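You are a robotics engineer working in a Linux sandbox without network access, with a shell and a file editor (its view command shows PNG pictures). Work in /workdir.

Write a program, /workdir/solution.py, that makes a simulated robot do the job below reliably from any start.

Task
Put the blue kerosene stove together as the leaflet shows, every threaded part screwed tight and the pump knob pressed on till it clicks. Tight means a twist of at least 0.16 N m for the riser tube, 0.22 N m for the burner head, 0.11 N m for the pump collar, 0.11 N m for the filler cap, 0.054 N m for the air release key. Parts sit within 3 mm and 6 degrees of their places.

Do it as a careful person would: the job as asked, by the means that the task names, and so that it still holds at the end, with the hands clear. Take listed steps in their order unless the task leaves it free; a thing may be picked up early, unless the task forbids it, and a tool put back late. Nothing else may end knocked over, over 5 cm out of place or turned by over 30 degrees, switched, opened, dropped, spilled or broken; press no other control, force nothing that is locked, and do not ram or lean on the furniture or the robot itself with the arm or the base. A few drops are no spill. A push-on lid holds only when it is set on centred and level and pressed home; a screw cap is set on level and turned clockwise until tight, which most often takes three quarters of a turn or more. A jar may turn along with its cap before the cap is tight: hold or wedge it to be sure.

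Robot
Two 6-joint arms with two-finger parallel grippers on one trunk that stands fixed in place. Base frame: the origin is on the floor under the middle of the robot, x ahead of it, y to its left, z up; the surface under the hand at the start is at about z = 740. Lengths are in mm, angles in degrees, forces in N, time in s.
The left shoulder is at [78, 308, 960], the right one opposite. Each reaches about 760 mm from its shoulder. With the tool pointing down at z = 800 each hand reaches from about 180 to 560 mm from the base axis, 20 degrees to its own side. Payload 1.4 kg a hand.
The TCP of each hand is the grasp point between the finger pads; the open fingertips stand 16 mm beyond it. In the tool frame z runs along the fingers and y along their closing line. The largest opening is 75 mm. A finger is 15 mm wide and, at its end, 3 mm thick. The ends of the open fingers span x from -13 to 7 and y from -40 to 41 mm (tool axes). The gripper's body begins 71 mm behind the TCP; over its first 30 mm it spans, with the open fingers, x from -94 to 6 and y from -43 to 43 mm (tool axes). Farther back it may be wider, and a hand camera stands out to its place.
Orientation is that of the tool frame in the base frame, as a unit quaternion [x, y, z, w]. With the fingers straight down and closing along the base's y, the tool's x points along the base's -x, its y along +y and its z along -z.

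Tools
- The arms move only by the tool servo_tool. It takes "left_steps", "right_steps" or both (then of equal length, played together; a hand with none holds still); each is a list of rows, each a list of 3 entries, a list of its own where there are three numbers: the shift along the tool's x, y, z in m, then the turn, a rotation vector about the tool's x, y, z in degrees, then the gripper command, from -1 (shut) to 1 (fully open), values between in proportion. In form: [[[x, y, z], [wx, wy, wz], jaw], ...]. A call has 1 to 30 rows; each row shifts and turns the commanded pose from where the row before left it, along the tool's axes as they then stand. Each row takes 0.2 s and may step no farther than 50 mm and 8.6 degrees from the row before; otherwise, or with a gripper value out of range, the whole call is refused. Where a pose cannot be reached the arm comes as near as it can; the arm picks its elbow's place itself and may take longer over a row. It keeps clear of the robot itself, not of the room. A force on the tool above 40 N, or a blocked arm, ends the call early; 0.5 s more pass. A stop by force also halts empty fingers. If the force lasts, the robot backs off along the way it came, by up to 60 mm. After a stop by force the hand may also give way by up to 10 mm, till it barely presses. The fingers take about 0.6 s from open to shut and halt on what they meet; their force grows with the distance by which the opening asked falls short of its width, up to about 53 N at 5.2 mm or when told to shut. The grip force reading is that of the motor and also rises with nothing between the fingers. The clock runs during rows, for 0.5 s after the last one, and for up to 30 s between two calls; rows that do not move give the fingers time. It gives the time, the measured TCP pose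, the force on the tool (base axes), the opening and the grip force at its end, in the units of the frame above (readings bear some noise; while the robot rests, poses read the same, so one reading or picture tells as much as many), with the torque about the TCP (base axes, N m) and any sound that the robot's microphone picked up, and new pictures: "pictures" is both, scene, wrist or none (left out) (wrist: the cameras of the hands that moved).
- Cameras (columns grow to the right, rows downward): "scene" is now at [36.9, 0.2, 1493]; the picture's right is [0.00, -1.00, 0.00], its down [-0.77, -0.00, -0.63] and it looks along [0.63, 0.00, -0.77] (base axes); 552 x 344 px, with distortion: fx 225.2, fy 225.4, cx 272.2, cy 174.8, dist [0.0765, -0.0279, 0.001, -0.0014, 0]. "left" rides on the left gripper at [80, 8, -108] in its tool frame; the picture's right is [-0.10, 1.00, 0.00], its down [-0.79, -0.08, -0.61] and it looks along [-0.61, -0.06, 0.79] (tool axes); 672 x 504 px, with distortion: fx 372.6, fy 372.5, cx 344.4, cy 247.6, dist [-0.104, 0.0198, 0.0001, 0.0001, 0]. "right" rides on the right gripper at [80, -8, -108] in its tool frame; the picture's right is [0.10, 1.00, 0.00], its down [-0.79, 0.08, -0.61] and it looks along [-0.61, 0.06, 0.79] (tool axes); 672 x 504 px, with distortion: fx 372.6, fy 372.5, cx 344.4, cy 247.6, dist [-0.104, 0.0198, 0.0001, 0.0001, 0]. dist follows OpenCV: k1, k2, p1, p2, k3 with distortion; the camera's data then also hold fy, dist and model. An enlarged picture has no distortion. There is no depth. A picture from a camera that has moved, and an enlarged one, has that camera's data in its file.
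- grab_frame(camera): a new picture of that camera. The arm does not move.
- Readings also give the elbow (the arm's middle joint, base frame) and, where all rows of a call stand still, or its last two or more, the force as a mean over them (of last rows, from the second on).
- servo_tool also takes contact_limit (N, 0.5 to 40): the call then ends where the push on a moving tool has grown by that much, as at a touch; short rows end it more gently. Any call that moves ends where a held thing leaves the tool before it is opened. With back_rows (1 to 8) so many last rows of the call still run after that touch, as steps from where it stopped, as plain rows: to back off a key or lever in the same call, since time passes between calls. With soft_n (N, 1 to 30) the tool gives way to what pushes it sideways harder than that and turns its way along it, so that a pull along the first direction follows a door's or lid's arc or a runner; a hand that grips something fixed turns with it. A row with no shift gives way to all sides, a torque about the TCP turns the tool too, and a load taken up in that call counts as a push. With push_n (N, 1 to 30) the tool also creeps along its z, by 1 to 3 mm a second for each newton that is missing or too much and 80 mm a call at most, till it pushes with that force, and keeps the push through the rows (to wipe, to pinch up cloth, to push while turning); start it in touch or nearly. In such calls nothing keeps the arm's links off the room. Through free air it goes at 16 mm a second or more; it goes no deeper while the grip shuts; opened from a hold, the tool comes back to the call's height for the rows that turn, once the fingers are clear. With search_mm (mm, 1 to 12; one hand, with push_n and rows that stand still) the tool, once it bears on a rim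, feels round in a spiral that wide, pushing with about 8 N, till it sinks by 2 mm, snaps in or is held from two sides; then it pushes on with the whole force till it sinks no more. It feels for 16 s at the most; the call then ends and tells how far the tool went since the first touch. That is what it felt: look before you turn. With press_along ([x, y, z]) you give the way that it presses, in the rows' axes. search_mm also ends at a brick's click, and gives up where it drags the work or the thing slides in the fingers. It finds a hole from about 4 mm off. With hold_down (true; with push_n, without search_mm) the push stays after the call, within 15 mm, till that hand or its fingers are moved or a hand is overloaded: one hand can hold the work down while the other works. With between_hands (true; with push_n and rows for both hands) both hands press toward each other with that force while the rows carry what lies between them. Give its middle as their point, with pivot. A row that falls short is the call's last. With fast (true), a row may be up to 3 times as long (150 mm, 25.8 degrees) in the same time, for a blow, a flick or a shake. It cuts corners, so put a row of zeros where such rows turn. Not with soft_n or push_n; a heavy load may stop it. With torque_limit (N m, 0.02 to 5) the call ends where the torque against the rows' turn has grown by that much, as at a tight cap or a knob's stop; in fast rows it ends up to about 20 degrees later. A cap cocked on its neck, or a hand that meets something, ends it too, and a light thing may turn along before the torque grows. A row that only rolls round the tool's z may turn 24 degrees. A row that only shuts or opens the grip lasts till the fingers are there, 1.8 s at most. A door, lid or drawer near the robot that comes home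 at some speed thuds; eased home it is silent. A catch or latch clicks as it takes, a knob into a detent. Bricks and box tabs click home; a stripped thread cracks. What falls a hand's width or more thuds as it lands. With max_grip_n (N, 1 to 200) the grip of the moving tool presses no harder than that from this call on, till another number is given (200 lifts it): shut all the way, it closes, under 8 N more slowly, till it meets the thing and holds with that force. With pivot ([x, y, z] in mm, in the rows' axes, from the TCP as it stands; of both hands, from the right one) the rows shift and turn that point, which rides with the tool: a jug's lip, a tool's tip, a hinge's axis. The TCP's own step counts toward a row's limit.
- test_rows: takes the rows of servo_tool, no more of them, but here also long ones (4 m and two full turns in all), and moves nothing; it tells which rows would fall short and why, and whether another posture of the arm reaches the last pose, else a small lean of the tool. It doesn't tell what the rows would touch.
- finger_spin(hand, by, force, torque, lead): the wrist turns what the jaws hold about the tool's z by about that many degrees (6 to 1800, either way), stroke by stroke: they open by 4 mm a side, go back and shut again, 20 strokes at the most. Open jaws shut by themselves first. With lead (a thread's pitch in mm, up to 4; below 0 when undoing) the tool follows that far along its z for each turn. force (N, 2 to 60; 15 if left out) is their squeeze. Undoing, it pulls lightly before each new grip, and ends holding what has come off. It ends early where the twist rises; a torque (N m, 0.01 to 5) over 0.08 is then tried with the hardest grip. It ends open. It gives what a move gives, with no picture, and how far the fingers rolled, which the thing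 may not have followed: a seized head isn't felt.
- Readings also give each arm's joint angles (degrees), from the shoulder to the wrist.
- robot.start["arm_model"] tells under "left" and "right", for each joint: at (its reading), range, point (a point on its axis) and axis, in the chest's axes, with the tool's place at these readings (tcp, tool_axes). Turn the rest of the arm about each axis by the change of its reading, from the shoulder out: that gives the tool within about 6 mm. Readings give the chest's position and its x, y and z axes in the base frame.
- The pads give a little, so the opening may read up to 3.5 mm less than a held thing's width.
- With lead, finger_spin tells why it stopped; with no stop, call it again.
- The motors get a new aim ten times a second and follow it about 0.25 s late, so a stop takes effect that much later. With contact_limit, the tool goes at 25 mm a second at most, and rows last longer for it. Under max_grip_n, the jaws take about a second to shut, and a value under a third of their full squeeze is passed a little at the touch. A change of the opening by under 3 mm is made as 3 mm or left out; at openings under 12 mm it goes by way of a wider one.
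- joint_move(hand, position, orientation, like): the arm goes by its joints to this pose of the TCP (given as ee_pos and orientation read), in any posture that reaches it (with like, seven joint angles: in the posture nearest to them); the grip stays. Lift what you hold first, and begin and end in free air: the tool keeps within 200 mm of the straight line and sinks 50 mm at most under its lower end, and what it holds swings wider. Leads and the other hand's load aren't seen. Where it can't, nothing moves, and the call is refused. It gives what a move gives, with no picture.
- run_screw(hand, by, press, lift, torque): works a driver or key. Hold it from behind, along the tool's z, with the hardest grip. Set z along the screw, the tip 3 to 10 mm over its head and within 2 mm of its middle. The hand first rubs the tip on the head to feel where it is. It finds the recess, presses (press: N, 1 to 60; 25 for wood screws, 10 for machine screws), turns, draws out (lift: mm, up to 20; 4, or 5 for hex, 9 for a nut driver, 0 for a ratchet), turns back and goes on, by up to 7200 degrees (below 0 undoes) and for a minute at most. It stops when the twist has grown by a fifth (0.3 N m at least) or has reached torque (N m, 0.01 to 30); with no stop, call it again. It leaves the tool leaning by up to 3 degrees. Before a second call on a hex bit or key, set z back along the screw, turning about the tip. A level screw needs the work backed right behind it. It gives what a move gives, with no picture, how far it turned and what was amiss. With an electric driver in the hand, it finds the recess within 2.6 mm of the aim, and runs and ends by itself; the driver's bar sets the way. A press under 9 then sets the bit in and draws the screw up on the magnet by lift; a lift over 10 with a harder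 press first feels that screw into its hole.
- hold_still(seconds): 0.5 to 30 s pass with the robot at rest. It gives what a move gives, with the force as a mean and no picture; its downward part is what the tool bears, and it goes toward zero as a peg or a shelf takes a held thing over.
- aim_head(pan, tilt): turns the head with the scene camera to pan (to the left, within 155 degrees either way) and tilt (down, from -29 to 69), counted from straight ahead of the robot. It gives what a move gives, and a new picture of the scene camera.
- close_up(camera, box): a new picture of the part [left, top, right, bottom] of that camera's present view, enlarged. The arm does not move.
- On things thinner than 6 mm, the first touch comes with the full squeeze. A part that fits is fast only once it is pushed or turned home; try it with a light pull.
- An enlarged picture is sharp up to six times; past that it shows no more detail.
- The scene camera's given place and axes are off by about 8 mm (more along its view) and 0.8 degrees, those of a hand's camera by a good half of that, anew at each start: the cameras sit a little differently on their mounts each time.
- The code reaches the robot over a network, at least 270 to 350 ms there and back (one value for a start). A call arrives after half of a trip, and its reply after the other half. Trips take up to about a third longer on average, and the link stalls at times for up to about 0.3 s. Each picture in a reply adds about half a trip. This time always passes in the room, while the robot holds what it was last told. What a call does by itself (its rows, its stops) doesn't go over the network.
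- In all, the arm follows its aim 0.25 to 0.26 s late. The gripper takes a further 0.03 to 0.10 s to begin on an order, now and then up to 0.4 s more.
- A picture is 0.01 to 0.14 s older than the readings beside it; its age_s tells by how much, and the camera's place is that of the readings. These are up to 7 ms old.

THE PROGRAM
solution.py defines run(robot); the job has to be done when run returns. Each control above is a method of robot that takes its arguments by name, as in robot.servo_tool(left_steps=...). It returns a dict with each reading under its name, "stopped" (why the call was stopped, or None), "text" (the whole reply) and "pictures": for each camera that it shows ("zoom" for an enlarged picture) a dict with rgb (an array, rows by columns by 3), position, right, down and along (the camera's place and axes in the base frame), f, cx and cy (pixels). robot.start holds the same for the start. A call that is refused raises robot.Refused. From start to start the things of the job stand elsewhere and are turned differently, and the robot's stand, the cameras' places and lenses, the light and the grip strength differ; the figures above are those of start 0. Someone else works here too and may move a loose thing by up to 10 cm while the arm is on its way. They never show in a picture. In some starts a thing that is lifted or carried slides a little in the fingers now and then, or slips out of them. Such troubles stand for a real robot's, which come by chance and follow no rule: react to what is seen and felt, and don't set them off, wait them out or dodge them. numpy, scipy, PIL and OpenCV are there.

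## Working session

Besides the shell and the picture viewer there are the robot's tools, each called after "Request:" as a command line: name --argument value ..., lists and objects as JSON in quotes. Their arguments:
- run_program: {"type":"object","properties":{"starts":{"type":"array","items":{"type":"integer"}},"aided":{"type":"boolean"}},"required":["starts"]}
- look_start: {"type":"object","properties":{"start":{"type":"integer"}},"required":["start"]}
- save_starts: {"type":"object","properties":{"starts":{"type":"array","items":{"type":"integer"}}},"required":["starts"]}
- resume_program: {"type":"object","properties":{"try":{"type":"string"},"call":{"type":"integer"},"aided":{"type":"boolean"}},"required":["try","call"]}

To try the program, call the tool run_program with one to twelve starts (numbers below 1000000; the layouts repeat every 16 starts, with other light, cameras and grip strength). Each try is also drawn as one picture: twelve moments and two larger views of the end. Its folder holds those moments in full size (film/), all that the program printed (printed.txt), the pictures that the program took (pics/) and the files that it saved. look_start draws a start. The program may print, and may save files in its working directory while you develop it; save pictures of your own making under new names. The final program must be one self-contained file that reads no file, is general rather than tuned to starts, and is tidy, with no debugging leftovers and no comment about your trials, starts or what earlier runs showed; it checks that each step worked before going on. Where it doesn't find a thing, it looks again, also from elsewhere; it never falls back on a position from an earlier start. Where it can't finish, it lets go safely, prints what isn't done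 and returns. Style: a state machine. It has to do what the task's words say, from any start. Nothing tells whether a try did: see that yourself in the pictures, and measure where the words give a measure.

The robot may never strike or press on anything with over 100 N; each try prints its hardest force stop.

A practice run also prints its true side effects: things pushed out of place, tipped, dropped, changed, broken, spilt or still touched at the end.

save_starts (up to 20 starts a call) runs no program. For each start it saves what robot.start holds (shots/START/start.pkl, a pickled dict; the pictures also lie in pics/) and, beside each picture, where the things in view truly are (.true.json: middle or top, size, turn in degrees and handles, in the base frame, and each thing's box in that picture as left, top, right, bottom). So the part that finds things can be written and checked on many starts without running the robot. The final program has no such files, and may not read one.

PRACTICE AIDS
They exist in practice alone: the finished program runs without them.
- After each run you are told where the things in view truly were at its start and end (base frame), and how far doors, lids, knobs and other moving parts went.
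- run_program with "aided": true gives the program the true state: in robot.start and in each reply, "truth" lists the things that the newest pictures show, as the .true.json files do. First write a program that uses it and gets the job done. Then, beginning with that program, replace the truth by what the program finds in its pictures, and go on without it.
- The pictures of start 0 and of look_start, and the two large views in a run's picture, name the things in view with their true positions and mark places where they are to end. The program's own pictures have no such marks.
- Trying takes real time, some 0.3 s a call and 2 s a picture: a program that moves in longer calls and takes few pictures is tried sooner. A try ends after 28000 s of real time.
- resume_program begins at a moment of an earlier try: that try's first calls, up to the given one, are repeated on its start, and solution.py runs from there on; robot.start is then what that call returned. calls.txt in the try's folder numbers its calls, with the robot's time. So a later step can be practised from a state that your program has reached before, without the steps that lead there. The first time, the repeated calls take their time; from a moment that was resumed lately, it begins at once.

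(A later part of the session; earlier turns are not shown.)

```bash
cd /workdir; cat src/g_bench.py src/f_belief.py src/d_chain.py
```

```text
from f_belief import *


# ---------------------------------------------------------------------------
# The things on the table
# ---------------------------------------------------------------------------

FIRM_KINDS = (RISER, CUP, HEAD, FILLER_CAP, COLLAR)
HEAD_AIMS = ((0, 56), (-25, 50), (25, 50), (0, 66), (0, 42))
TRUNK = np.array([(0, y, 1500, 148) for y in (-50, 0, 50)], float)
TILES = [vec(x, y, TABLE + 20) for y in (-290, 340) for x in (380, 650)]


class Trouble(Exception):
    """A step did not work out."""


def zoomed(robot, camera, lens, at, magnify):
    half = vec(lens.width, lens.height) / magnify / 2
    middle = np.clip(lens.project(at), half, vec(lens.width, lens.height) - half)
    box = [int(round(edge)) for edge in np.r_[middle - half, middle + half]]
    return View(robot.close_up(camera=camera, box=box)['pictures']['zoom'])


class Tank(Thing):
    """The tank's place (x, y, yaw) is among the unknowns of the belief."""

    def __init__(self, belief, frame):
        super().__init__(TANK, frame)
        self.belief = belief
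        self.loosen(15, 4, frame)

    def loosen(self, shift, turning, frame=None):
        frame = self.frame if frame is None else frame
        self.unknowns = self.belief.add([*frame[:2, 3], yaw_of(frame)], [shift, shift, turning])

    @property
    def frame(self):
        return standing(self.belief.values[self.unknowns])


class Bench:
    """The things on the table, as far as they are known."""

    def __init__(self, robot):
        self.robot, self.belief = robot, Belief()
        self.tank = self.rack = None
        self.parts = [Thing(kind, np.eye(4), known=False) for kind in LOOSE_KINDS]
        self.scene_error = np.zeros(3)

    @property
    def things(self):
        return [thing for thing in (self.tank, self.rack, *self.parts) if thing and thing.known]

    @property
    def loose(self):
        return [part for part in self.parts if part.known and part.carrier is None]

    @property
    def missing(self):
        return [part for part in self.parts if not part.known]

    def load_of(self, carrier):
        return [part for part in self.parts if part.carrier is carrier]

    def posts(self, without=()):
        return np.vstack([TRUNK] + [thing.posts for thing in self.things if thing not in without])

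    def bodies(self, without=()):
        return [(thing.kind.shapes, thing.frame) for thing in self.things if thing not in without]

    def overview(self, aim):
        view = View(self.robot.aim_head(pan=aim[0], tilt=aim[1])['pictures']['scene'])
        view.frame = shifted(view.told, -self.scene_error)
        DEV.view(view, self)  # dev
        return view

    def tile(self, wide, middle, across=720):
        magnify = wide.width * norm(middle - wide.eye) / (wide.focal[0] * across)
        view = zoomed(self.robot, 'scene', wide, middle, min(magnify, 6))
        view.frame = shifted(view.told, -self.scene_error)
        DEV.view(view, self)  # dev
        return view

    def find_tank(self, wide):
        for match in Search(wide, []).candidates([TANK])[:1]:
            view = self.tile(wide, match.middle, 520)
            fit = fit_body([view], TANK.shapes, match.frame, [10, 10, 0.1, 0.01, 0.01, 4], 18, TABLE)
            if match.quality > 0.3 and fit.support > 0.45:
                self.tank = Tank(self.belief, fit.frame)
        return bool(self.tank)

    def find_rack(self, views):
        """Look for the rack with what stands in it."""
        rack, load = self.rack, self.load_of(self.rack) if self.rack else []
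        kind = loaded_rack([part.local for part in load if part.kind is LEG] if rack else RACK_LEGS)
        searches = [Search(view, view.gripper + self.bodies([rack, *load, *self.loose])) for view in views]
        matches = ranked(match for search in searches for match in search.candidates([kind], rack and rack.place, 220))
        if not matches or matches[0].quality < GOOD_MATCH:
            return False
        if not rack:
            self.rack = Thing(RACK, matches[0].frame)
            self.parts += [Thing(LEG, local, self.rack) for local in RACK_LEGS] + [Thing(PLUNGER, RACK_PLUNGER, self.rack)]
        self.rack.set(matches[0].frame)
        return True

    def survey(self, aim, parts):
        """Search the whole table for these parts with the head's camera, and for the tank and the rack if need be."""
        wide = self.overview(aim)
        if self.tank or self.find_tank(wide):
            views = [self.tile(wide, middle) for middle in TILES]
            if not self.rack:
                self.find_rack(views)
            self.discover(views, parts)

    def discover(self, views, parts):
        """Search views from one place for these parts, wherever they may be."""
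        searches = [Search(view, view.gripper + self.bodies(self.loose), any(part.fallen for part in parts)) for view in views]
        self.adopt([(part, distinct(match for search in searches for match in search.candidates(part.ways)))
                    for part in parts], views[0].eye)

    def adopt(self, offers, eye):
        """Give the parts the best of the matches on offer; returns those that have got one."""
        others = [(part.middle, part.kind.radius) for part in self.loose if part not in dict(offers)]
        chosen = share_out(offers, eye, others)[1]
        DEV.say('adopt', [(p.kind.name[-6:], m[0].kind.angle if m else 0, round(float(m[0].quality), 2) if m else 0, round(norm(chosen[p].place - p.place)) if p in chosen else None) for p, m in offers])  # dev
        for part, match in chosen.items():
            part.set(match.frame, match.kind)
        return list(chosen)

    def realign(self, before):
        """Carry the head camera's findings along with the tank, which it had seen at before."""
        error = before[:3, 3] - self.tank.place
        self.scene_error += error
        for thing in (self.rack, *self.loose):
            thing.set(shifted(thing.frame, -error))

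    def refresh(self, view, wanted=None):
        """Bring the places of the loose parts in a hand's view up to date; returns those that it shows."""
        on_tank = bool(wanted) and (wanted.fallen or wanted.place[2] > TABLE + 1)
        search, offers = Search(view, view.gripper + self.bodies(self.loose), on_tank), []
        for part in self.loose:
            shows = search.shows(part) and norm(part.place - view.eye) < 480
            if shows or part is wanted:
                matches = [search.closest(part.kind, part.place, 22, yaw_of(part.frame))]
                if matches[0].quality < 0.75:
                    matches += [Match(match.kind, match.frame, match.quality - 0.05)
                                for match in search.candidates(part.ways, part.place)]
                offers.append((part, distinct(matches)))
        return self.adopt(offers, view.eye)

    def recognise(self, view, part):
        """Tell from close by in which way a part that has fallen rests."""
        search, others = Search(view, view.gripper + self.bodies(self.loose), True), view.gripper + self.bodies([part])
        matches = [search.closest(way, part.place, 0.6 * way.reach) for way in part.ways]
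        if part.kind.upright is PLUNGER:
            align(view, matches[-1], others)
        else:
            matches += [search.closest(match.kind, match.place, 6, yaw_of(match.frame) + 180)
                        for match in matches if match.kind.period == 360]
        fits = {match: fit_body([view], match.kind.shapes, match.frame, [3, 3, 1, 2, 2, 5], 3, TABLE, others)
                for match in matches if match.quality > ranked(matches)[0].quality - 0.25}
        most = max(max(fit.evidence for fit in fits.values()), 1)
        best = max(fits, key=lambda match: match.quality + 0.3 * fits[match].evidence / most + 0.02 * (not match.kind.angle))
        DEV.say('recognise', part.kind.name, best.kind.angle, [(m.kind.angle, round(yaw_of(m.frame)), m.quality, f.clarity, round(f.evidence)) for m, f in fits.items()], DEV.truth(part.kind.name, apply(inverse(self.tank.frame), part.place)[:2]))  # dev
        part.set(standing([*best.place[:2], yaw_of(fits[best].frame)], part.place[2]), best.kind)

    def sight(self, thing, views, shift=4.0, turning=5.0):
        """Fit a thing that stands still in views from one place, and learn from it about the arm."""
        view, middle, floor = views[0], pose(thing.kind.middle), thing.place[2]
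        frozen, camera = view.frame, view.place
        load = [part for part in self.load_of(thing) if part.kind in ((LEG,) if thing is self.rack else FIRM_KINDS)]
        shapes = thing.kind.shapes + [Moved(shape, part.local) for part in load for shape in part.kind.shapes]
        unknowns = thing.unknowns if thing is self.tank else self.belief.add(
            [*thing.place[:2], yaw_of(thing.frame)], [50, 50, 20 if thing.kind.period else 0.01])

        def predict(values):
            return frozen @ inverse(camera(values)) @ standing(values[unknowns], floor) @ middle
        index = np.r_[view.unknowns, unknowns]
        guess = predict(self.belief.values)
        if thing is self.tank:
            doubt = self.belief.doubt(predict, index)
            reach = max(2.5 * math.sqrt(np.trace(doubt[:3, :3])), 5)
        else:
            doubt = self.belief.doubt(predict, view.unknowns)
            doubt += np.diag(vec(shift, shift, 0, 0, 0, turning * bool(thing.kind.period)) ** 2)
            reach = 1.5 * shift
        others = view.gripper + self.bodies([thing, *load])
        fit = fit_body(views, shapes, guess @ inverse(middle), 4 * doubt, reach, TABLE, others, guess[:3, 3])
        if fit.support < 0.8 and thing in (self.tank, self.rack):
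            bolder = fit_body(views, shapes, guess @ inverse(middle), 36 * doubt, 3 * reach, TABLE, others, guess[:3, 3])
            fit = bolder if bolder.support > fit.support + 0.1 else fit
        DEV.say('sight', thing.kind.name, round(reach, 1), twist_between(guess, fit.frame @ middle), round(fit.support, 2), fit.count)  # dev
        if fit.support > 0.5:
            self.belief.observe(predict, index, fit.frame @ middle, fit.information)
            if thing is not self.tank:
                thing.set(standing(self.belief.values[unknowns], floor))
            return fit

    def sight_tank(self, views):
        """Fit the tank, searching the first view for it if it is not where it was."""
        fit = self.sight(self.tank, views)
        if not fit:
            matches = Search(views[0], views[0].gripper).candidates([TANK], self.tank.place, 300)
            if matches and matches[0].quality > 0.45:
                self.tank.loosen(10, 4, matches[0].frame)
                fit = self.sight(self.tank, views)
        return fit
from e_arm import *


# ---------------------------------------------------------------------------
# What is known of the arms' and cameras' errors and of the tank's place
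# ---------------------------------------------------------------------------

UNMODELLED = np.diag(vec(0.45, 0.45, 0.45, 0.14, 0.14, 0.14) ** 2)


class Belief:
    """Least-squares estimate of all unknowns from the sightings so far."""

    def __init__(self):
        self.values, self.priors, self.spreads = np.zeros(0), np.zeros(0), np.zeros(0)
        self.covariance = np.zeros((0, 0))
        self.sightings = []

    def add(self, priors, spreads):
        """New unknowns; returns their indices."""
        index = np.arange(len(priors)) + len(self.values)
        self.values, self.priors = np.r_[self.values, priors], np.r_[self.priors, priors]
        self.spreads = np.r_[self.spreads, spreads]
        self.covariance = block_diag(self.covariance, np.diag(np.square(spreads)))
        return index

    def slopes(self, predict, index):
        here = predict(self.values)
        steps = np.eye(len(self.values))[index] * 1e-3
        return np.array([twist_between(here, predict(self.values + step)) for step in steps]).T / 1e-3

    def doubt(self, predict, index):
        slopes = self.slopes(predict, index)
        return slopes @ self.covariance[np.ix_(index, index)] @ slopes.T + UNMODELLED

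    def observe(self, predict, index, seen, information):
        """Take in that the pose predict(values) was seen at seen."""
        weight = np.linalg.inv(np.linalg.inv(information + 1e-6 * np.eye(6)) + UNMODELLED)
        self.sightings.append([predict, index, seen, weight, self.slopes(predict, index)])
        for _ in range(3):
            normal = np.diag(self.spreads ** -2.0)
            pull = normal @ (self.priors - self.values)
            for predict, index, seen, weight, slopes in self.sightings:
                miss = twist_between(predict(self.values), seen)
                trust = slopes.T @ weight / (1 + miss @ weight @ miss / 40)
                normal[np.ix_(index, index)] += trust @ slopes
                pull[index] += trust @ miss
            self.covariance = np.linalg.inv(normal)
            self.values = self.values + self.covariance @ pull
            for sighting in self.sightings[-8:]:
                sighting[4] = self.slopes(*sighting[:2])
from c_search import *


# ---------------------------------------------------------------------------
# Kinematics. Joints: swivel, shoulder, elbow, wrist pitch, wrist yaw, roll
# ---------------------------------------------------------------------------

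SHOULDER, UPPER_ARM, FOREARM, WRIST, HAND = vec(20, 0, 0), vec(0, 0, 264), vec(245, 0, 60), 74.0, vec(44, 0, 166.3)
# Near its full stretch the arm strays from its readings, so the elbow is kept well bent.
LOWEST, HIGHEST = vec(-140, -80, 44, -84, -84, -114), vec(140, 112, 168, 84, 84, 114)


def link_frames(base, joints):
    """The frames at the six joints and the tool's frame."""
    swivel, shoulder, elbow, pitch, yaw, roll = joints
    frames = [flat_pose(base, swivel)]
    for offset, rotation in ((SHOULDER, turn([0, shoulder, 0])), (UPPER_ARM, turn([0, elbow - 90, 0])),
                             (FOREARM, turn([0, pitch - 90, 0])), (-UP * WRIST, turn([yaw, 0, 0])),
                             (0 * UP, TOOL_DOWN @ turn([0, 0, roll])), (HAND, None)):
        frames.append(frames[-1] @ pose(offset, rotation))
    return frames


def tool_at(base, joints):
    return link_frames(base, joints)[-1]


def joints_for(base, tool, stretch=False):
    """The joints that give this tool pose, or None where it lies beyond the stretched arm."""
    wrist = apply(tool, -HAND) - base
    swivel = heading(wrist)
    axes = turn([0, 0, -swivel]) @ tool[:3, :3] @ TOOL_DOWN
    tilt = math.atan2(axes[0, 2], axes[2, 2])
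    yaw = -math.degrees(math.asin(np.clip(axes[1, 2], -1, 1)))
    roll = -math.degrees(math.atan2(axes[1, 0], axes[1, 1]))
    out, up = math.hypot(*wrist[:2]) + WRIST * math.sin(tilt) - SHOULDER[0], wrist[2] + WRIST * math.cos(tilt)
    upper, fore = norm(UPPER_ARM), norm(FOREARM)
    cosine = (out * out + up * up - upper ** 2 - fore ** 2) / (2 * upper * fore)
    if abs(cosine) > 1 and not stretch:
        return None
    bend = math.acos(np.clip(cosine, -1, 1))
    shoulder = math.degrees(math.atan2(out, up) - math.atan2(fore * math.sin(bend), upper + fore * math.cos(bend)))
    elbow = math.degrees(bend + math.atan2(FOREARM[2], FOREARM[0]))
    return vec(swivel, shoulder, elbow, math.degrees(tilt) + 180 - shoulder - elbow, yaw, roll)


def joint_slack(joints):
    """How many degrees the joints stand inside their working ranges."""
    return -90.0 if joints is None else float(np.minimum(joints - LOWEST, HIGHEST - joints).min())


def joint_twists(base, joints, point):
    """Per joint, the motion of a point on the tool (mm per radian) and the joint's axis."""
    frames = link_frames(base, joints)
    axes = np.array([frame[:3, column] for frame, column in zip(frames, (2, 1, 1, 1, 0, 2))])
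    return np.cross(axes, point - np.array([frame[:3, 3] for frame in frames[:6]])), axes
```

```bash
cd /workdir; cat src/c_models.py src/c_search.py
```

```text
from b_vision import *


# ---------------------------------------------------------------------------
# Models of the gripper, the stove and its parts
# ---------------------------------------------------------------------------

TABLE = 740.0


def finger_shapes(width):
    shapes = []
    for side in (1, -1):
        rings = [rectangle(x, sorted(side * (width / 2 + y) for y in across), z)
                 for z, x, across in ((15.5, (-7, 5.6), (0, 2.8)), (-2.7, (-21.6, 3.4), (0.1, 6.6)),
                                      (-45, (-58.8, 6.2), (2.5, 20.3)))]
        shapes += [Loft(rings[1], rings[0], GREY), Loft(rings[2], rings[1], GREY)]
    return shapes


def gripper_shapes(width):
    bases = [Loft(rectangle((-94, 7), sorted((side * (width / 2 + 2), side * (width / 2 + 28))), -62),
                  rectangle((-59, 7), sorted((side * (width / 2 + 2), side * (width / 2 + 21))), -45), GREY)
             for side in (1, -1)]
    return finger_shapes(width) + bases + [block((-94, 8), (-width / 2 - 30, width / 2 + 30), (-110, -58), GREY)]


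def hole(radius, at):
    return Lathe([(radius, 0), (radius, 0.02), (0, 0.02)], HOLE, at, rims=[1])


DRUM = vec(164.3, 0, 0)
NECK = vec(164.3, -30.2, 118.0)
BARREL = vec(164.3, 30.2, 122.0)
SOCKETS = [flat_pose(77.6 * toward(angle) + UP * 43.2, angle) for angle in (60, 180, 300)]


def tank_shapes():
    corner = math.degrees(math.acos((94 - 66.3) / DRUM[0]))
    outline = [94 * toward(a) for a in np.linspace(corner, 360 - corner, 50)]
    outline += [DRUM + 66.3 * toward(a) for a in np.linspace(-corner, corner, 34)]
    pipe = [3.95 * toward(a) for a in np.arange(22.5, 360, 45)]
    shapes = [prism(outline, 7, 9.4, BLUE, uprights=False),
              Lathe([(59.8, 9.4), (59.8, 103.4), (61.7, 103.4), (61.7, 104), (0, 104)], BLUE, DRUM, rims=[3]),
              Lathe([(13.6, 9.4), (13.6, 30.7), (2.8, 30.7), (2.8, 39), (0, 39)], BRASS, rims=[0, 1]),
              prism(pipe, 12.6, 105, BRASS, pose((0, 0, 20.6), turn([0, 90, 0]))),
              Lathe([(10.25, -14), (10.25, 0), (0, 0)], BRASS, NECK),
              hole(7.5, NECK),
              Lathe([(11.05, -18), (11.05, 0), (0, 0)], BRASS, BARREL),
              hole(7.6, BARREL)]
    for socket in SOCKETS:
        shapes += [block((-8.37, 8.37), (-7.39, 7.39), (-33.8, 0), BLUE, socket),
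                   block((-4.84, 4.84), (-3.84, 3.84), (0, 0.02), HOLE, socket)]
    return shapes


def hexagon(across, z):
    return [across / math.sqrt(3) * toward(angle) + UP * z for angle in range(30, 390, 60)]


def holds(point, width, yaws=range(0, 360, 15)):
    return [(flat_pose(point, yaw), width) for yaw in yaws]


class Kind:
    """A sort of part; period is the turn after which it looks the same, falls are the angles at which it can lie.

    Its holds (frame, width) are places where the fingers can close on it, along the frame's y.
    Its posts (x, y, z, radius) are upright cylinders that stand for it in checks of clearance.
    """

    def __init__(self, name, shapes, radius, height, holds=(), period=0, posts=None, middle=None, falls=()):
        self.name, self.shapes, self.radius, self.height = name, shapes, radius, height
        self.holds, self.period = holds, period
        self.posts = np.array([(0, 0, 0, radius), (0, 0, height, radius)] if posts is None else posts, float)
        self.material = shapes[0].material
        self.middle = UP * height / 2 if middle is None else vec(*middle)
        self.reach = max(norm(shape.middle - self.middle) + shape.reach for shape in shapes)
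        self.corners = np.vstack([shape.corners for shape in shapes])
        self.upright, self.rest, self.angle = self, np.eye(4), 0
        self.ways = [self] + [Toppled(self, angle) for angle in falls]

    def grounded(self, rotation):
        """The pose in which the part, turned so, touches the ground, with its middle over the origin."""
        frame = pose(rotation=rotation) @ pose(-self.middle)
        return shifted(frame, -apply(frame, self.corners)[:, 2].min() * UP)


class Toppled(Kind):
    """A sort of part as it lies when it has fallen over toward x; rest is the upright sort's pose in it."""

    def __init__(self, upright, angle):
        hold, width = upright.holds[-1]
        rest = upright.grounded(turn([0, angle, 0]) @ hold[:3, :3].T)
        waist = apply(rest, hold[:3, 3])
        waist[2] = max(waist[2], 8.5) if waist[2] > 5 or angle == 180 else 6
        ways = holds(waist, width) if angle == 180 else holds(waist, width, (0, 180))
        super().__init__(upright.name, [Moved(shape, rest) for shape in upright.shapes], upright.radius,
                         apply(rest, upright.corners)[:, 2].max(), ways, 360 * (angle != 180), posts_at(upright, rest))
        self.upright, self.rest, self.angle = upright, rest, abs(angle)


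def posts_at(kind, frame):
    posts = np.c_[apply(frame, kind.posts[:, :3]), kind.posts[:, 3]]
    posts[:, 2] += posts[:, 3] * math.sin(math.radians(lean_of(frame)))
    return posts


def bored(radius, depth):
    """The start of a profile with a bore from below."""
    return [(0, depth), (radius, depth), (radius, 0)]


RISER = Kind('riser tube', [
    Lathe(bored(3, 9) + [(13.15, 0), (13.15, 5.8), (9, 10), (9, 18.8)], BRASS, rims=[2, 3, 4]),
    Loft(hexagon(25.4, 18.8), hexagon(25.4, 37), BRASS), Loft(hexagon(25.4, 37), hexagon(20.8, 39.1), BRASS, False),
    Lathe([(10, 39.1), (10, 45), (3.85, 45), (3.85, 56.2), (3, 57), (0, 57)], BRASS, rims=[1, 2, 4])],
    14.7, 57, holds(26 * UP, 25.4, range(30, 390, 60)), 60,
    [(0, 0, 0, 14), (0, 0, 22, 14), (0, 0, 45, 14), (0, 0, 57, 4)], falls=[90])
CUP = Kind('priming cup', [
    Lathe([(4.4, 0), (20, 0), (25, 7.3), (25, 12.8), (23, 12.8), (20.7, 2.6), (4.4, 2.6), (4.4, 0)], BRASS,
          rims=range(7))], 25, 13, holds(10.5 * UP, 50), falls=[180])
HEAD = Kind('burner head', [
    Lathe(bored(4, 9) + [(12, 0), (12, 20), (24.1, 24.6), (25.1, 33.6), (25.1, 40.4), (21.4, 40.4), (21.4, 33.8),
                         (6, 33.8), (6, 44.9), (4.5, 45.9), (0, 45.9)], BRASS, rims=[2, 3, 5, 6, 7, 8, 10, 12])],
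    25.1, 46, holds(35 * UP, 50.2), posts=[(0, 0, 0, 25), (0, 0, 40.3, 25), (0, 0, 46, 6)], falls=[64, 165])
INNER_CAP = Kind('inner burner cap', [
    Lathe([(10.8, 15.6), (9.3, 18), (0, 18)], STEEL, rims=[0]), Lathe([(10.8, 0), (10.8, 15.6)], MIRROR, rims=[0]),
    Lathe(bored(8, 15) + [(10.8, 0)], STEEL, rims=[2])], 10.7, 18, holds(15 * UP, 21.4), falls=[90, 180])
OUTER_CAP = Kind('outer burner cap', [
    Lathe([(0, 24), (18.5, 24), (18.5, 1.3), (20.5, 1.3), (20.7, 25.4), (20.1, 26.8), (0, 26.8)], BLACK, rims=[1, 2, 3, 5])],
    20.7, 28, holds(19 * UP, 41.4), falls=[90, 180])
LEG = Kind('leg', [
    block((-4.9, 4.9), (-3.8, 3.8), (0, 154.5), BLACK), block((-31.6, -4.9), (-3.8, 3.8), (135, 144), BLACK)],
    6, 154.5, holds(135 * UP, 7.6, (0, 180)) + holds((-13.35, 0, 139.5), 36.5, (90, 270)), 360,
    [(0, 0, z, 6) for z in range(0, 150, 14)] + [(0, 0, 154.5, 6)] + [(x, 0, 144, 5.5) for x in (-10, -19, -28)],
    falls=[90, -90])
RING = Kind('pot ring', [Lathe([(42.5, 0), (70, 0), (70, 4), (42.5, 4), (42.5, 0)], BLACK)]
            + [block((44, 68), (-3.5, 3.5), (4, 20), BLACK, flat_pose((0, 0, 0), angle)) for angle in range(0, 360, 90)],
            70, 20, [hold for a in range(0, 360, 90) for hold in holds(56 * toward(a) + 14 * UP, 24, (a - 90, a + 90))],
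            90, [(*56 * toward(a)[:2], 4 if a % 90 else 20, 14) for a in range(0, 360, 10)])
FILLER_CAP = Kind('filler cap', [
    Lathe(bored(10.5, 12) + [(16.5, 0), (16.5, 16.8), (3, 16.8), (3, 23.3), (2, 24), (0, 24)], BRASS, rims=[1, 2, 3, 4, 7])],
    16.5, 24, holds(11.5 * UP, 33), posts=[(0, 0, 0, 16.5), (0, 0, 17, 16.5), (0, 0, 24, 3)], falls=[90, 154])
KEY = Kind('air release key', [
    Lathe(bored(3.2, 7) + [(7.4, 0), (7.4, 9.5), (0, 9.5)], BRASS, rims=[2, 3, 4]),
    block((-11.6, 11.6), (-2.1, 2.1), (10.3, 22), BRASS)],
    12, 22, holds(23.8 * UP, 4.2, (0, 180)) + holds(16 * UP, 23.2, (90, 270)), 180, falls=[90, 113])
PLUNGER = Kind('pump plunger', [
    Lathe([(0, 0.5), (7.65, 0.5), (7.65, 14.7), (0, 14.7)], DARK_WOOD),
    Lathe([(2.5, 14.7), (2.5, 100), (0, 100)], MIRROR, rims=[1])], 7.65, 100, holds(86 * UP, 5.4),
    posts=[(0, 0, 0, 7.65), (0, 0, 14.7, 7.65)] + [(0, 0, z, 3) for z in range(20, 101, 10)], falls=[93])
COLLAR = Kind('pump collar', [
    Lathe(bored(11.3, 11) + [(16, 0), (16, 14.5), (15.6, 15), (0, 15)], BRASS, rims=[1, 2, 3, 4]),
    hole(3.65, (0, 0, 15)), hole(3.65, (0, 0, 10.9))], 16, 15, holds(11.5 * UP, 32), falls=[90, 180])
KNOB = Kind('pump knob', [
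    Lathe([(0, 0), (5.1, 0), (12.9, 7.7), (12.9, 20), (11.3, 22), (0, 22)], RED, rims=[1, 2, 3, 4]),
    hole(2.8, (0, 0, -0.1))], 12.9, 22, holds(14 * UP, 25.8), falls=[45, 90, 180])
RACK = Kind('rack', [
    block((-100, 100), (-29.7, 54.5), (0, 8.1), DARK_WOOD), block((-100, 100), (-15.8, 16), (8.1, 37.3), DARK_WOOD),
    hole(7.75, (75, 0, 37.3))], 110, 37.3, period=360,
    posts=[(x, 0, 37.3, 20) for x in range(-88, 89, 22)] + [(x, y, 8.1, 26) for x in range(-80, 81, 32) for y in (-8, 33)])
RACK_LEGS = [flat_pose((x, 0, 9), -90) for x in (25, -25, -75)]
RACK_PLUNGER = pose((75, 0, 10))
TANK = Kind('tank', tank_shapes(), 165, 122, period=360, middle=(70, 0, 40), posts=[
    (0, 0, 9.4, 94), (82, 0, 9.4, 80), (*DRUM[:2], 9.4, 66.3), (*DRUM[:2], 104, 61.7), (*NECK, 10.3), (*BARREL, 11),
    (0, 0, 30.7, 13.6), (0, 0, 39, 4)] + [(*socket[:3, 3], 10) for socket in SOCKETS]
    + [(x, 0, 24.6, 6) for x in range(20, 105, 10)])
LOOSE_KINDS = (HEAD, CUP, RISER, FILLER_CAP, COLLAR, KEY, INNER_CAP, OUTER_CAP, KNOB, RING)
LONG_KINDS = (LEG, PLUNGER)


def loaded_rack(legs):
    shapes = RACK.shapes + [Moved(shape, frame) for frame in legs for shape in LEG.shapes]
    return Kind('rack', shapes, 110, 100 if legs else 37, period=360)


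class Thing:
    """A part and where it is thought to be: on its own, or at local in what carries it.

    While it counts as fallen, the way in which it rests is in doubt.
    """

    def __init__(self, kind, local, carrier=None, known=True):
        self.kind, self.local, self.carrier = kind, local, carrier
        self.known, self.fallen = known, False

    @property
    def frame(self):
        return self.local if self.carrier is None else self.carrier.frame @ self.local

    @property
    def place(self):
        return self.frame[:3, 3]

    @property
    def middle(self):
        return apply(self.frame, self.kind.middle)

    @property
    def posts(self):
        return posts_at(self.kind, self.frame)

    @property
    def ways(self):
        return self.kind.upright.ways if self.fallen else [self.kind]

    def set(self, frame, kind=None):
        self.kind, self.local, self.carrier, self.known = kind or self.kind, frame, None, True

    def lay(self, frame):
        """It is let go in this pose on the table, and falls into the nearest way of resting."""
        kind = min(self.kind.ways, key=lambda way: (abs(way.angle - lean_of(frame) + 2), -way.rest[2, :3] @ frame[2, :3]))
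        axis = 2 if kind.angle else 0
        self.set(standing([*apply(frame, self.kind.middle)[:2], heading(frame[:3, axis]) - heading(kind.rest[:3, axis])]), kind)
        self.fallen = lean_of(frame) > 5

    def doubt(self):
        """It was not found by touch: a loose part is to be looked at again, one already in doubt to be searched for."""
        if self.fallen:
            self.lose()
        self.fallen = self.carrier is None

    def lose(self):
        self.local, self.kind, self.carrier = standing([*self.middle[:2], 0]), self.kind.upright, None
        self.known, self.fallen = False, True


def standing(place, floor=TABLE):
    return flat_pose((place[0], place[1], floor), place[2])


@lru_cache(maxsize=None)
def hull_points(width):
    """Points on the outside of the gripper and its camera, about 10 mm apart where they may come near things."""
    points = []
    for z in np.r_[15.5, 8, np.arange(-2.7, -57, -9)]:
        back = np.interp(-z, [-15.5, 2.7, 45, 57], [-7, -21.6, -58.8, -75])
        outer = np.interp(-z, [-15.5, 2.7, 45, 57], [2.8, 6.6, 20.3, 26])
        for x in np.linspace(back, 5.6, int((5.6 - back) / 10) + 2):
            points += [(x, side * (width / 2 + y), z) for side in (1, -1) for y in (0, outer)]
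    across = max(width / 2 + 29, 46)
    points += [(x, y, -60) for x in np.linspace(-94, 7, 8) for y in np.linspace(-across, across, 9)]
    points += [(x, y, z) for x in (-94, -44, 7) for y in (-44, 0, 44) for z in (-85, -110, -140, -175)]
    camera = ((40, -90), (40, -125), (66, -95), (91, -97), (108, -120), (84, -138))
    points += [(x, y, z) for x, z in camera for y in (-24, 0, 24)]
    return np.array(points)


def gap_between(points, posts):
    """The least distance from points (x, y, z, radius) to posts; below zero where they overlap."""
    if not len(posts):
        return 1e3
    side = np.hypot(points[:, None, 0] - posts[:, 0], points[:, None, 1] - posts[:, 1]) - posts[:, 3] - points[:, 3:]
    over = points[:, None, 2] - posts[:, 2]
    return float((np.hypot(np.maximum(side, 0), np.maximum(over, 0)) + np.minimum(np.maximum(side, over), 0)).min())
from c_models import *


# ---------------------------------------------------------------------------
# Searching a picture for loose parts
# ---------------------------------------------------------------------------

FLOORS = TABLE + vec(0, 9.4, 104)
GOOD_MATCH = 0.6


class Match(Thing):
    """A place where a picture may show a kind of part."""

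    def __init__(self, kind, frame, quality):
        super().__init__(kind, frame)
        self.quality = quality


def ranked(matches):
    return sorted(matches, key=lambda match: -match.quality)


def pixel_grid(middle, count, step):
    line = np.arange(-count, count + 1) * step
    return np.stack(np.meshgrid(line + middle[0], line + middle[1]), -1)


class Search:
    """Looks for the shapes of parts among the colours of a view, leaving out what the bodies in hidden cover.

    A part that has fallen may also lie on the tank.
    """

    def __init__(self, view, hidden, on_tank=False):
        self.view, self.hidden, self.grounds = view, hidden, (WOOD, BLUE) if on_tank else (WOOD,)
        pixels = np.stack(np.meshgrid(np.arange(2, view.width, 4), np.arange(2, view.height, 4)), -1)
        material = cast(hidden, view.eye, view.rays(pixels), TABLE)[1].reshape(pixels.shape[:2])
        clear = cv2.erode(np.isin(material, self.grounds).astype(np.float32), np.ones((3, 3)))
        self.clear = cv2.resize(clear, (view.width, view.height))
        self.clear[[0, -1]] = self.clear[:, [0, -1]] = 0

    def spots(self, kind):
        """Places on the ground where a patch of the kind's colour shows, and how wide each patch is."""
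        view = self.view
        mask = (view.likeness[kind.material] * self.clear > 0.5).astype(np.uint8)
        _, _, boxes, middles = cv2.connectedComponentsWithStats(cv2.morphologyEx(mask, cv2.MORPH_CLOSE, np.ones((3, 3))))
        for box, pixel in zip(boxes[1:], middles[1:]):
            floor = TABLE
            if BLUE in self.grounds and box[4] > 20:
                ray = view.rays(pixel)
                behind = view.eye[2] + cast(self.hidden, view.eye, ray, TABLE)[0][0] * ray[0, 2]
                floor = FLOORS[np.argmin(abs(FLOORS - behind))]
            point = view.on_level(pixel, floor + kind.middle[2])[0]
            scale = norm(point - view.eye) / view.focal[0]
            if box[4] * scale ** 2 > 0.3 * kind.radius ** 2 and max(box[2:4]) * scale < 6 * kind.reach + 120:
                yield point - UP * kind.middle[2], max(box[2:4]) * scale

    def shows(self, thing):
        """Whether the thing would be in plain sight where it is thought to be."""
        middle, radius = thing.middle, thing.kind.radius
        points = middle + [0.7 * radius * toward(angle) for angle in range(0, 360, 45)]
        steep = unit(self.view.eye - middle)[2] > 0.55 and (middle - self.view.eye) @ self.view.frame[:3, 2] > 40
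        return steep and sample(self.clear, self.view.project(points)).mean() > 0.8

    def match(self, kind, frame, span):
        """The best match of the kind within span of frame."""
        view, middle = self.view, apply(frame, kind.middle)
        centre, scale = view.project(middle), view.focal[0] / ((middle - view.eye) @ view.frame[:3, 2])
        step = kind.reach * scale / 22
        inner, outer = pixel_grid(centre, 28, step), pixel_grid(centre, 29 + int(span * scale / step), step)
        drawn = cast([(kind.shapes, frame)], view.eye, view.rays(inner), TABLE - 0.5)[1].reshape(inner.shape[:2])
        body = (drawn > WOOD).astype(np.float32)
        margin = 3 if step > 0.8 else 5
        ring = cv2.dilate(body, np.ones((margin + 4,) * 2)) - cv2.dilate(body, np.ones((margin,) * 2))
        clear = sample(self.clear, outer)

        def total(mask, material=None):
            image = clear if material is None else sample(view.likeness[material], outer) * clear
            return cv2.matchTemplate(image, mask.astype(np.float32), cv2.TM_CCORR)
        shown = {material: total(drawn == material) for material in set(np.unique(drawn)) & set(view.likeness) - {WOOD}}
        weights = {material: (np.maximum(area, 0) + 1) ** -0.5 for material, area in shown.items()}
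        filled = sum(total(drawn == material, material) * weights[material] for material in shown)
        filled = filled / (sum(shown[material] * weights[material] for material in shown) + 0.1)
        around, ground = total(ring) + 1, sum(total(ring, material) for material in self.grounds)
        spilt = (0.6 * total(ring, kind.material) + 0.4 * (around - ground)) / around
        share = total(body) / (body.sum() + 1)
        quality = (filled - spilt) * (0.85 + 0.15 * share) * (share > 0.45)
        best = np.array(np.unravel_index(quality.argmax(), quality.shape))
        found = view.on_level(centre + (best[::-1] - (len(quality) - 1) / 2) * step, middle[2])[0]
        return Match(kind, shifted(frame, found - middle), quality.max())

    def closest(self, kind, place, span, yaw=None):
        """The best match about a place, near that yaw or at any."""
        step = 5 if kind.reach > 5 * kind.radius else 15
        yaws = np.arange(0, max(kind.period, 1), step) if yaw is None else [yaw]
        best = ranked(self.match(kind, flat_pose(place, yaw) @ pose(-kind.middle * (1, 1, 0)), span) for yaw in yaws)[0]
        for spread in (0.4 * step, 0.2 * step) if kind.period else (0,):
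            trials = [best.frame @ flat_pose((0, 0, 0), yaw) for yaw in {-spread, 0, spread}]
            best = ranked(self.match(kind, trial, 0.2 * kind.reach) for trial in trials)[0]
        return best

    def candidates(self, kinds, near=None, within=150.0):
        """Matches of these kinds, the best first."""
        return ranked(self.closest(kind, place, max(width / 2 - kind.radius, 0) + 0.5 * kind.reach)
                      for kind in kinds for place, width in self.spots(kind)
                      if (near is None or norm((place - near)[:2]) < within + width / 2) and 150 < place[0] < 950)


def align(view, thing, others):
    """Turn a thing with a wing, lugs or a bright rod to where its edges show best."""
    kind = thing.kind
    fitted = fit_body([view], kind.shapes, thing.frame, [5, 5, 2, 1, 1, 5], 6, TABLE, others).frame

    def clarity(frame):
        edges = Edges(view, kind.shapes, frame, others, TABLE, 3, 3)
        return edges.targets(np.zeros(len(edges.pixels)), 2.0)[1].mean() if len(edges.pixels) else 0
    pivot = apply(fitted, kind.shapes[0].middle)
    best = max((nudged(fitted, np.r_[0, 0, 0, yaw * UP], pivot) for yaw in wrap(np.arange(0, kind.period, 3), kind.period)),
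               key=clarity)
    DEV.say('align', kind.name, wrap(yaw_of(best) - yaw_of(thing.frame)))  # dev
    thing.set(standing([*best[:2, 3], yaw_of(best)], thing.place[2]))


def distinct(matches):
    """The best few matches, each at a place of its own."""
    kept = []
    for match in ranked(matches):
        if all(norm(match.middle - other.middle) > 18 for other in kept):
            kept.append(match)
    return kept[:3]


def share_out(offers, eye, taken=()):
    """From offers (part, matches), the best choice of at most one match per part, no two on the same patch."""
    if not offers:
        return 0.0, {}
    (part, matches), rest = offers[0], offers[1:]
    best = share_out(rest, eye, taken)
    for match in matches:
        middle, radius = match.middle, match.kind.radius
        if match.quality > GOOD_MATCH and all(norm(np.cross(middle - other, unit(middle - eye))) > 0.6 * (radius + size)
                                              for other, size in taken):
            worth, chosen = share_out(rest, eye, (*taken, (middle, radius)))
            if worth + match.quality - 0.3 > best[0]:
                best = worth + match.quality - 0.3, {**chosen, part: match}
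    return best
```

```bash
cd /workdir; cat xp3.py; echo ------; cat xp4.py; echo -----; cat tl.py; echo ----; cat tr.py; cat ins.sh; ls runs | tail -30; df -h /workdir | tail -1
```

```text
import traceback, devlog, os
GROUPS=[SEATS[:5],SEATS[5:9],SEATS[9:11],SEATS[11:]]
def verdict(f,v):
    t=DEV.truth(f.name,f.seat.local[:2,3])
    ok=t!='-' and norm(t[1]-f.seat.local[:2,3])<2.5 and t[2]<f.seat.local[2,3]+f.seat.entry-1.2
    DEV.say(' VERDICT',f.name,bool(v),'truly',bool(ok))
def run(robot):
    devlog.Log.limit=2500 if 'mock' not in os.getcwd() else 4000; robot=DEV.begin(robot); job=Job(robot)
    DEV.hooks.update(verdict=verdict)
    for _ in range(4):
        try:
            try: job.run()
            except Exception: DEV.say(traceback.format_exc())
            job.finish()
        except devlog.Cut: DEV.say('CUT'); break
        except Exception: DEV.say(traceback.format_exc())
        if not job.seats or job.stage not in (job.fetch,job.check): break
        bad=next(g for g in GROUPS if job.seat in g); DEV.say('SKIP',job.seat.kind.name)
        job.seats=[s for s in job.seats if s not in bad]; job.setbacks=0; job.stage=job.fetch
------
import traceback, devlog, os
PLAN={402:'B',407:'B',409:'B',413:'B', 403:'FP',405:'FP',412:'FP', 400:'Ll',410:'lL', 415:'T',431:'T',406:'T', 4:'BFP',15:'T',0:'Ll'}
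SUB=dict(B=SEATS[:5],L=SEATS[5:9],F=SEATS[9:11],P=SEATS[11:],l=SEATS[11:12],T=[])
done=set()
def trials(f):
    if id(f.seat) in done or 'l' in PLAN[DEV.start]: return
    done.add(id(f.seat)); k=f.seat.kind; sg=1 if DEV.start%4<2 else -1; t=f.seat.tip; base=f.tip
    L={RISER:[(tp,a,b) for a,b in ((0,0),(0,1.8),(0,-1.8),(-2*sg,0)) for tp in (10,6,14)],
       CUP:[(10,0,0),(6,0,0),(14,0,1.8*sg),(10,0,-1.8*sg)], HEAD:[(10,0,0),(6,0,0),(14,0,0),(6,0,1.8*sg),(10,0,-1.8*sg),(14,0,1.8*sg)],
       INNER_CAP:[(6,0,2*sg),(10,0,-2*sg)],OUTER_CAP:[(4,0,2*sg),(7,0,-2*sg)],
       FILLER_CAP:[(5,0,1.8*sg),(8,0,-1.8*sg),(5,-2*sg,0)],KEY:[(7,0,0),(11,0,0),(7,0,1.5*sg),(11,0,-1.5*sg),(7,-2*sg,0)],
       PLUNGER:[(8,0,2*sg),(8,0,-2*sg)],COLLAR:[(6,0,1.5*sg),(6,0,0),(9,0,-1.5*sg)],KNOB:[(10,0,0),(6,0,0),(10,0,1.5*sg),(6,0,-1.5*sg)]}.get(k,[])
    h=f.seat.clear-COLLAR_DEPTH if k is COLLAR else f.seat.entry; f.press_home=lambda:True
    try:
        for n,(tp,a,b) in enumerate(L):
            if n and n%3==0:
                f.hand.go(f.rising(f.seat.clear+12),step=6); f.hand.go(f.hover_pose(f.seat.clear,base),step=10); f.measure()
            tp=tp*base/t if t else 0
            if not f.hand.reaches(f.tool(h,tip=tp),0): continue
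            DEV.say('TRIAL',k.name,tp,a,b); f.try_entry(h,a*f.way+b*np.cross(UP,f.way),tp)
    finally: del f.press_home
    if L: f.hand.go(f.rising(f.seat.clear+12),step=6); f.hand.go(f.hover_pose(f.seat.clear,base),step=10); f.measure(); DEV.say('REAL')
def verdict(f,v): DEV.say(' VERDICT',f.name,bool(v),DEV.truth(f.name,f.seat.local[:2,3]),f.seat.local[:3,3])
DROPS={400:[(LEG,0,0),(LEG,0,0),(LEG,25,14),None,(LEG,60,90),None,None,None,(PLUNGER,0,0),(PLUNGER,0,0)],410:[(PLUNGER,0,0),(PLUNGER,30,70),None,(LEG,0,0),(LEG,8,5),None,(LEG,0,0),None,(LEG,40,40)],0:[(LEG,0,0),(LEG,60,90)]}
def taken(grasp):
    L=DROPS.get(DEV.start); hand=grasp.hand
    if not L or grasp.thing.kind not in LONG_KINDS or grasp.carrier is not hand.bench.rack: return
    d=L.pop(0)
    if d and d[0] is grasp.thing.kind:
        DEV.say('DROP',d[0].name,d[1:])
        if d[1]: hand.go(shifted(hand.frame,d[1]*UP+d[2]*unit((hand.bench.tank.place-hand.frame[:3,3])*(1,1,0))),step=12)
        hand.send(hand.rows([hand.order]*4,grasp.width+8)); hand.send(hand.rows([hand.order]*2,0)); hand.look(); DEV.say('DROPPED',DEV.truth(d[0].name))
        raise Trouble('dropped')
def steps(job,state,until):
    for _ in range(40):
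        if state is None or state==until: return
        DEV.say('STATE',state.__name__)
        try: state=state()
        except (Trouble,job.robot.Refused) as t:
            DEV.say('SETBACK',repr(t)[:150]); job.setbacks+=1; state=job.recover if job.setbacks<6 else None
def topple(job,part,flip):
    hand=nearest_first(job.hands,part.place)[0]
    g=next(iter(grasps(hand,part,(-36,))+grasps(hand,part,(-20,))+grasps(hand,part,(0,))),None)
    if not g: return
    if not job.pick(g): return topple(job,part,flip)
    for spot in free_spots(hand,part)[:90:3]:
        if norm((spot-hand.base)[:2])<340 or abs(spot[1])>470 or spot[0]<330: continue
        for pitch in ((64,58) if flip else (g.pitch+70,45)):
            tool=pose(spot+35*UP,tool_axes(heading(spot-hand.base),pitch,0))
            tool=next((t for t in (tool,shifted(tool,15*UP),shifted(tool,30*UP)) if hand.reaches(t,1) and hand.gap(t,hand.outline(75),hand.bench.posts([part]))>8),None)
            if tool is not None:
                hand.travel(tool); DEV.say('TOPPLE',part.kind.name,round(lean_of(part.frame)),part.place); part.lose(); hand.let_go(75); withdraw(hand); return
    set_aside(g)
def turn_over(job):
    steps(job,job.survey,job.lay_out if DEV.start%16==15 else job.clear_way); job.hauls=1
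    order=[RISER,OUTER_CAP,COLLAR,HEAD,KEY,KNOB,INNER_CAP,CUP,FILLER_CAP]; n=DEV.start%3*3; order=order[n:]+order[:n]
    todo=[(k,None) for k in ((OUTER_CAP,KNOB) if DEV.start%16==15 else ())]+[(k,(i+DEV.start)%2 or k is CUP) for i,k in enumerate(order)]+[(k,(i+DEV.start+1)%2) for i,k in enumerate(order)]
    for k,flip in todo:
        part=next(p for p in job.bench.parts if p.kind.upright is k); job.moves.clear(); state=dict(flip=flip)
        def right():
            if not part.known: return job.search
            if job.moves[part]<5 and (part.kind.angle or not is_handy(nearest_first(job.hands,part.place)[0],part)):
                if job.relay(part,nearest_first(job.hands,part.place)[0]) or job.draw_in(part): return job.resume
            if state['flip'] is not None and not part.kind.angle:
                f,state['flip']=state['flip'],None; topple(job,part,f); job.moves.clear(); return job.resume
            DEV.say('RESULT',k.name,part.kind.angle,DEV.truth(k.name))
        DEV.say('=====',k.name,flip); job.begin(right); steps(job,right,None)
        for p in job.bench.missing: job.bench.parts.remove(p) if p is part else None
def run(robot):
    global MOST_SETBACKS
    devlog.Log.limit=1300 if 'mock' not in os.getcwd() else 2400; robot=DEV.begin(robot); job=Job(robot)
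    DEV.hooks.update(trials=trials,verdict=verdict,taken=taken)
    MOST_SETBACKS=6; groups=[SUB[g] for g in PLAN[DEV.start]]
    job.seats=[s for g in groups for s in g]
    for _ in range(4):
        try:
            try: job.run() if job.seats else turn_over(job)
            except Exception: DEV.say(traceback.format_exc())
            job.finish()
        except devlog.Cut: DEV.say('CUT'); break
        except Exception: DEV.say(traceback.format_exc())
        if not job.seats or job.stage not in (job.fetch,job.check): break
        bad=[job.seat] if job.seat.kind is LEG else next(g for g in groups if job.seat in g); DEV.say('SKIP',job.seat.kind.name)
        for p in job.bench.load_of(None):
            if p.fallen or not p.known or p.kind.angle: job.bench.parts.remove(p)
        job.seats=[s for s in job.seats if s not in bad and (s.kind is not RING or job.seat.kind is not LEG)]; job.setbacks=0; job.stage=job.fetch
-----
import sys,glob,re
for d in sorted(glob.glob('/workdir/runs/'+sys.argv[1])):
    out=[]; tries=0; lastp=None
    for l in open(d+'/dev.txt'):
        m=re.match(r'(\d+)s c(\d+) p(\d+) (.*)',l)
        if not m: out.append('!'+l.strip()[:60]); continue
        t,s=m[1],m[4]
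        if s.startswith('====='):
            n=s[6:].split()[0 if s[6:].split()[0] in('riser','inner','outer','filler') else -1]
            if n!=lastp: out.append(f'\n  {t} {n}' if 0 else f'| {t} {n}')
            lastp=n if n!='leg' else None
        elif s.startswith('try'): out.append('t')
        elif s.startswith('SETBACK'): 
            x='['+re.sub(r"SETBACK Trouble\('|'\)|the |fingers ",'',s)[:34]+']'
            out.append(f'{t}{x}' if not(out and out[-1].endswith(x)) else '"'+x[:0]); 
        elif s.startswith('put'): out.append('put:'+s.split()[1][:5]+s.split()[2][:3])
        elif s.startswith('tank ['): out.append(f'{t}tank'+re.search(r'\[.*?\]',s)[0].replace(' 740.0',''))
        elif s.startswith(('SKIP','CUT')): out.append(s[:12])
        elif "'heard'" in s: out.append('<'+re.search(r"'heard': '([^']*)",s)[1][:14]+'>')
        elif 'stopped in row' in s: out.append('STOP')
    print(d[-3:],' '.join(out).replace('t t','tt').replace('t t','tt'),t,'\n')
----
import re,sys,glob
import numpy as np
def nums(s): return [float(x) for x in re.findall(r'-?\d*\.?\d+',s)]
def parse(pat):
    rows=[]
    for f in sorted(glob.glob(f'runs/{pat}/dev.txt')):
        st=f.split('start')[1].split('/')[0]; cur={}; tag='real'; tip=None
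        for l in open(f):
            m=re.match(r'(\d+)s c\d+ p\d+ +(.*)',l)
            if not m: continue
            t,s=int(m[1]),m[2]
            if s.startswith('TRIAL'): tag='T '+' '.join(s.split()[-3:]); cur=dict(t0=t)
            elif s.startswith('tip '): tip=s.split()[1:3]
            elif s.startswith('try '): tag='try'+s.split()[1]+' '+'/'.join(tip); cur=dict(t0=t)
            elif s.startswith('landed'): cur['landed']=nums(s)
            elif s.startswith('shove'): cur.setdefault('shoves',[]).append(nums(s))
            elif s.startswith('settled'): cur['settled']=nums(s)
            elif s.startswith('upright'): cur['last']=cur['upright']=nums(s)
            elif s.startswith('wobbled') and 'v' not in cur: cur['last']=nums(s); cur['wob']=1
            elif s.startswith('VERDICT'):
                mm=re.match(r'VERDICT (.*?) (True|False) (.*)',s); n=nums(mm[3])
                if len(n)<9: continue
                cur.update(st=st,name=mm[1],v=mm[2]=='True',truth=n[:6],seat=n[6:9],tag=tag,t=t); rows.append(cur); cur={}
    return rows
if __name__=='__main__':
    rows=parse(sys.argv[1])
    names=sys.argv[2:] 
    for r in sorted(rows,key=lambda r:r['name']):
        if names and not any(n in r['name'] for n in names): continue
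        T,S=r['truth'],r['seat']; L=r.get('landed'); E=r.get('last')
        sh=r.get('shoves',[])
        print(r['name'][:6].ljust(6),r['st'],str(r['t']).rjust(4),r['tag'].ljust(16),'land %5.1f'%L[2] if L else '', 'sh',' '.join('%.0f'%s[1] for s in sh).ljust(11),'set %5.1f'%r['settled'][2] if 'settled' in r else ' '*9,'end %5.1f r%3.1f'%(E[2],np.hypot(*E[:2])) if E else '', 'w' if 'wob' in r else ' ','TRUE z%3.0f r%3.1f t%.0f'%(T[2]-S[2],np.hypot(T[0]-S[0],T[1]-S[1]),T[5]),'Y' if r['v'] else '-', r['t']-r.get('t0',r['t']))
#!/bin/bash
# ins.sh start t0 t1 [regex]
awk -v a=$2 -v b=$3 '{t=$1+0; if(t>=a&&t<=b) print}' /workdir/runs/${RUN:-022}_start$1/dev.txt | grep "${4:-landed\|shove\|lower\|stirred\|measured\|SETBACK\|in hand\|shut\|REPLY\|tip \|SITS}" | sed 's/ c[0-9]* / /; s/  */ /g; s/\.0 / /g; s/ \.00/ 0/g; s/-\.00/0/g' | cut -c1-${W:-130}
022_start400
022_start401
022_start402
022_start403
022_start404
022_start405
022_start407
022_start409
022_start411
022_start412
022_start413
022_start414
023_start400
023_start402
023_start403
023_start405
023_start406
023_start407
023_start409
023_start410
023_start412
023_start413
023_start415
023_start431
mock_start0
mock_start13
mock_start15
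mock_start2
mock_start3
mock_start4
/dev/vda        252G  4.7G   77G   6% /
```

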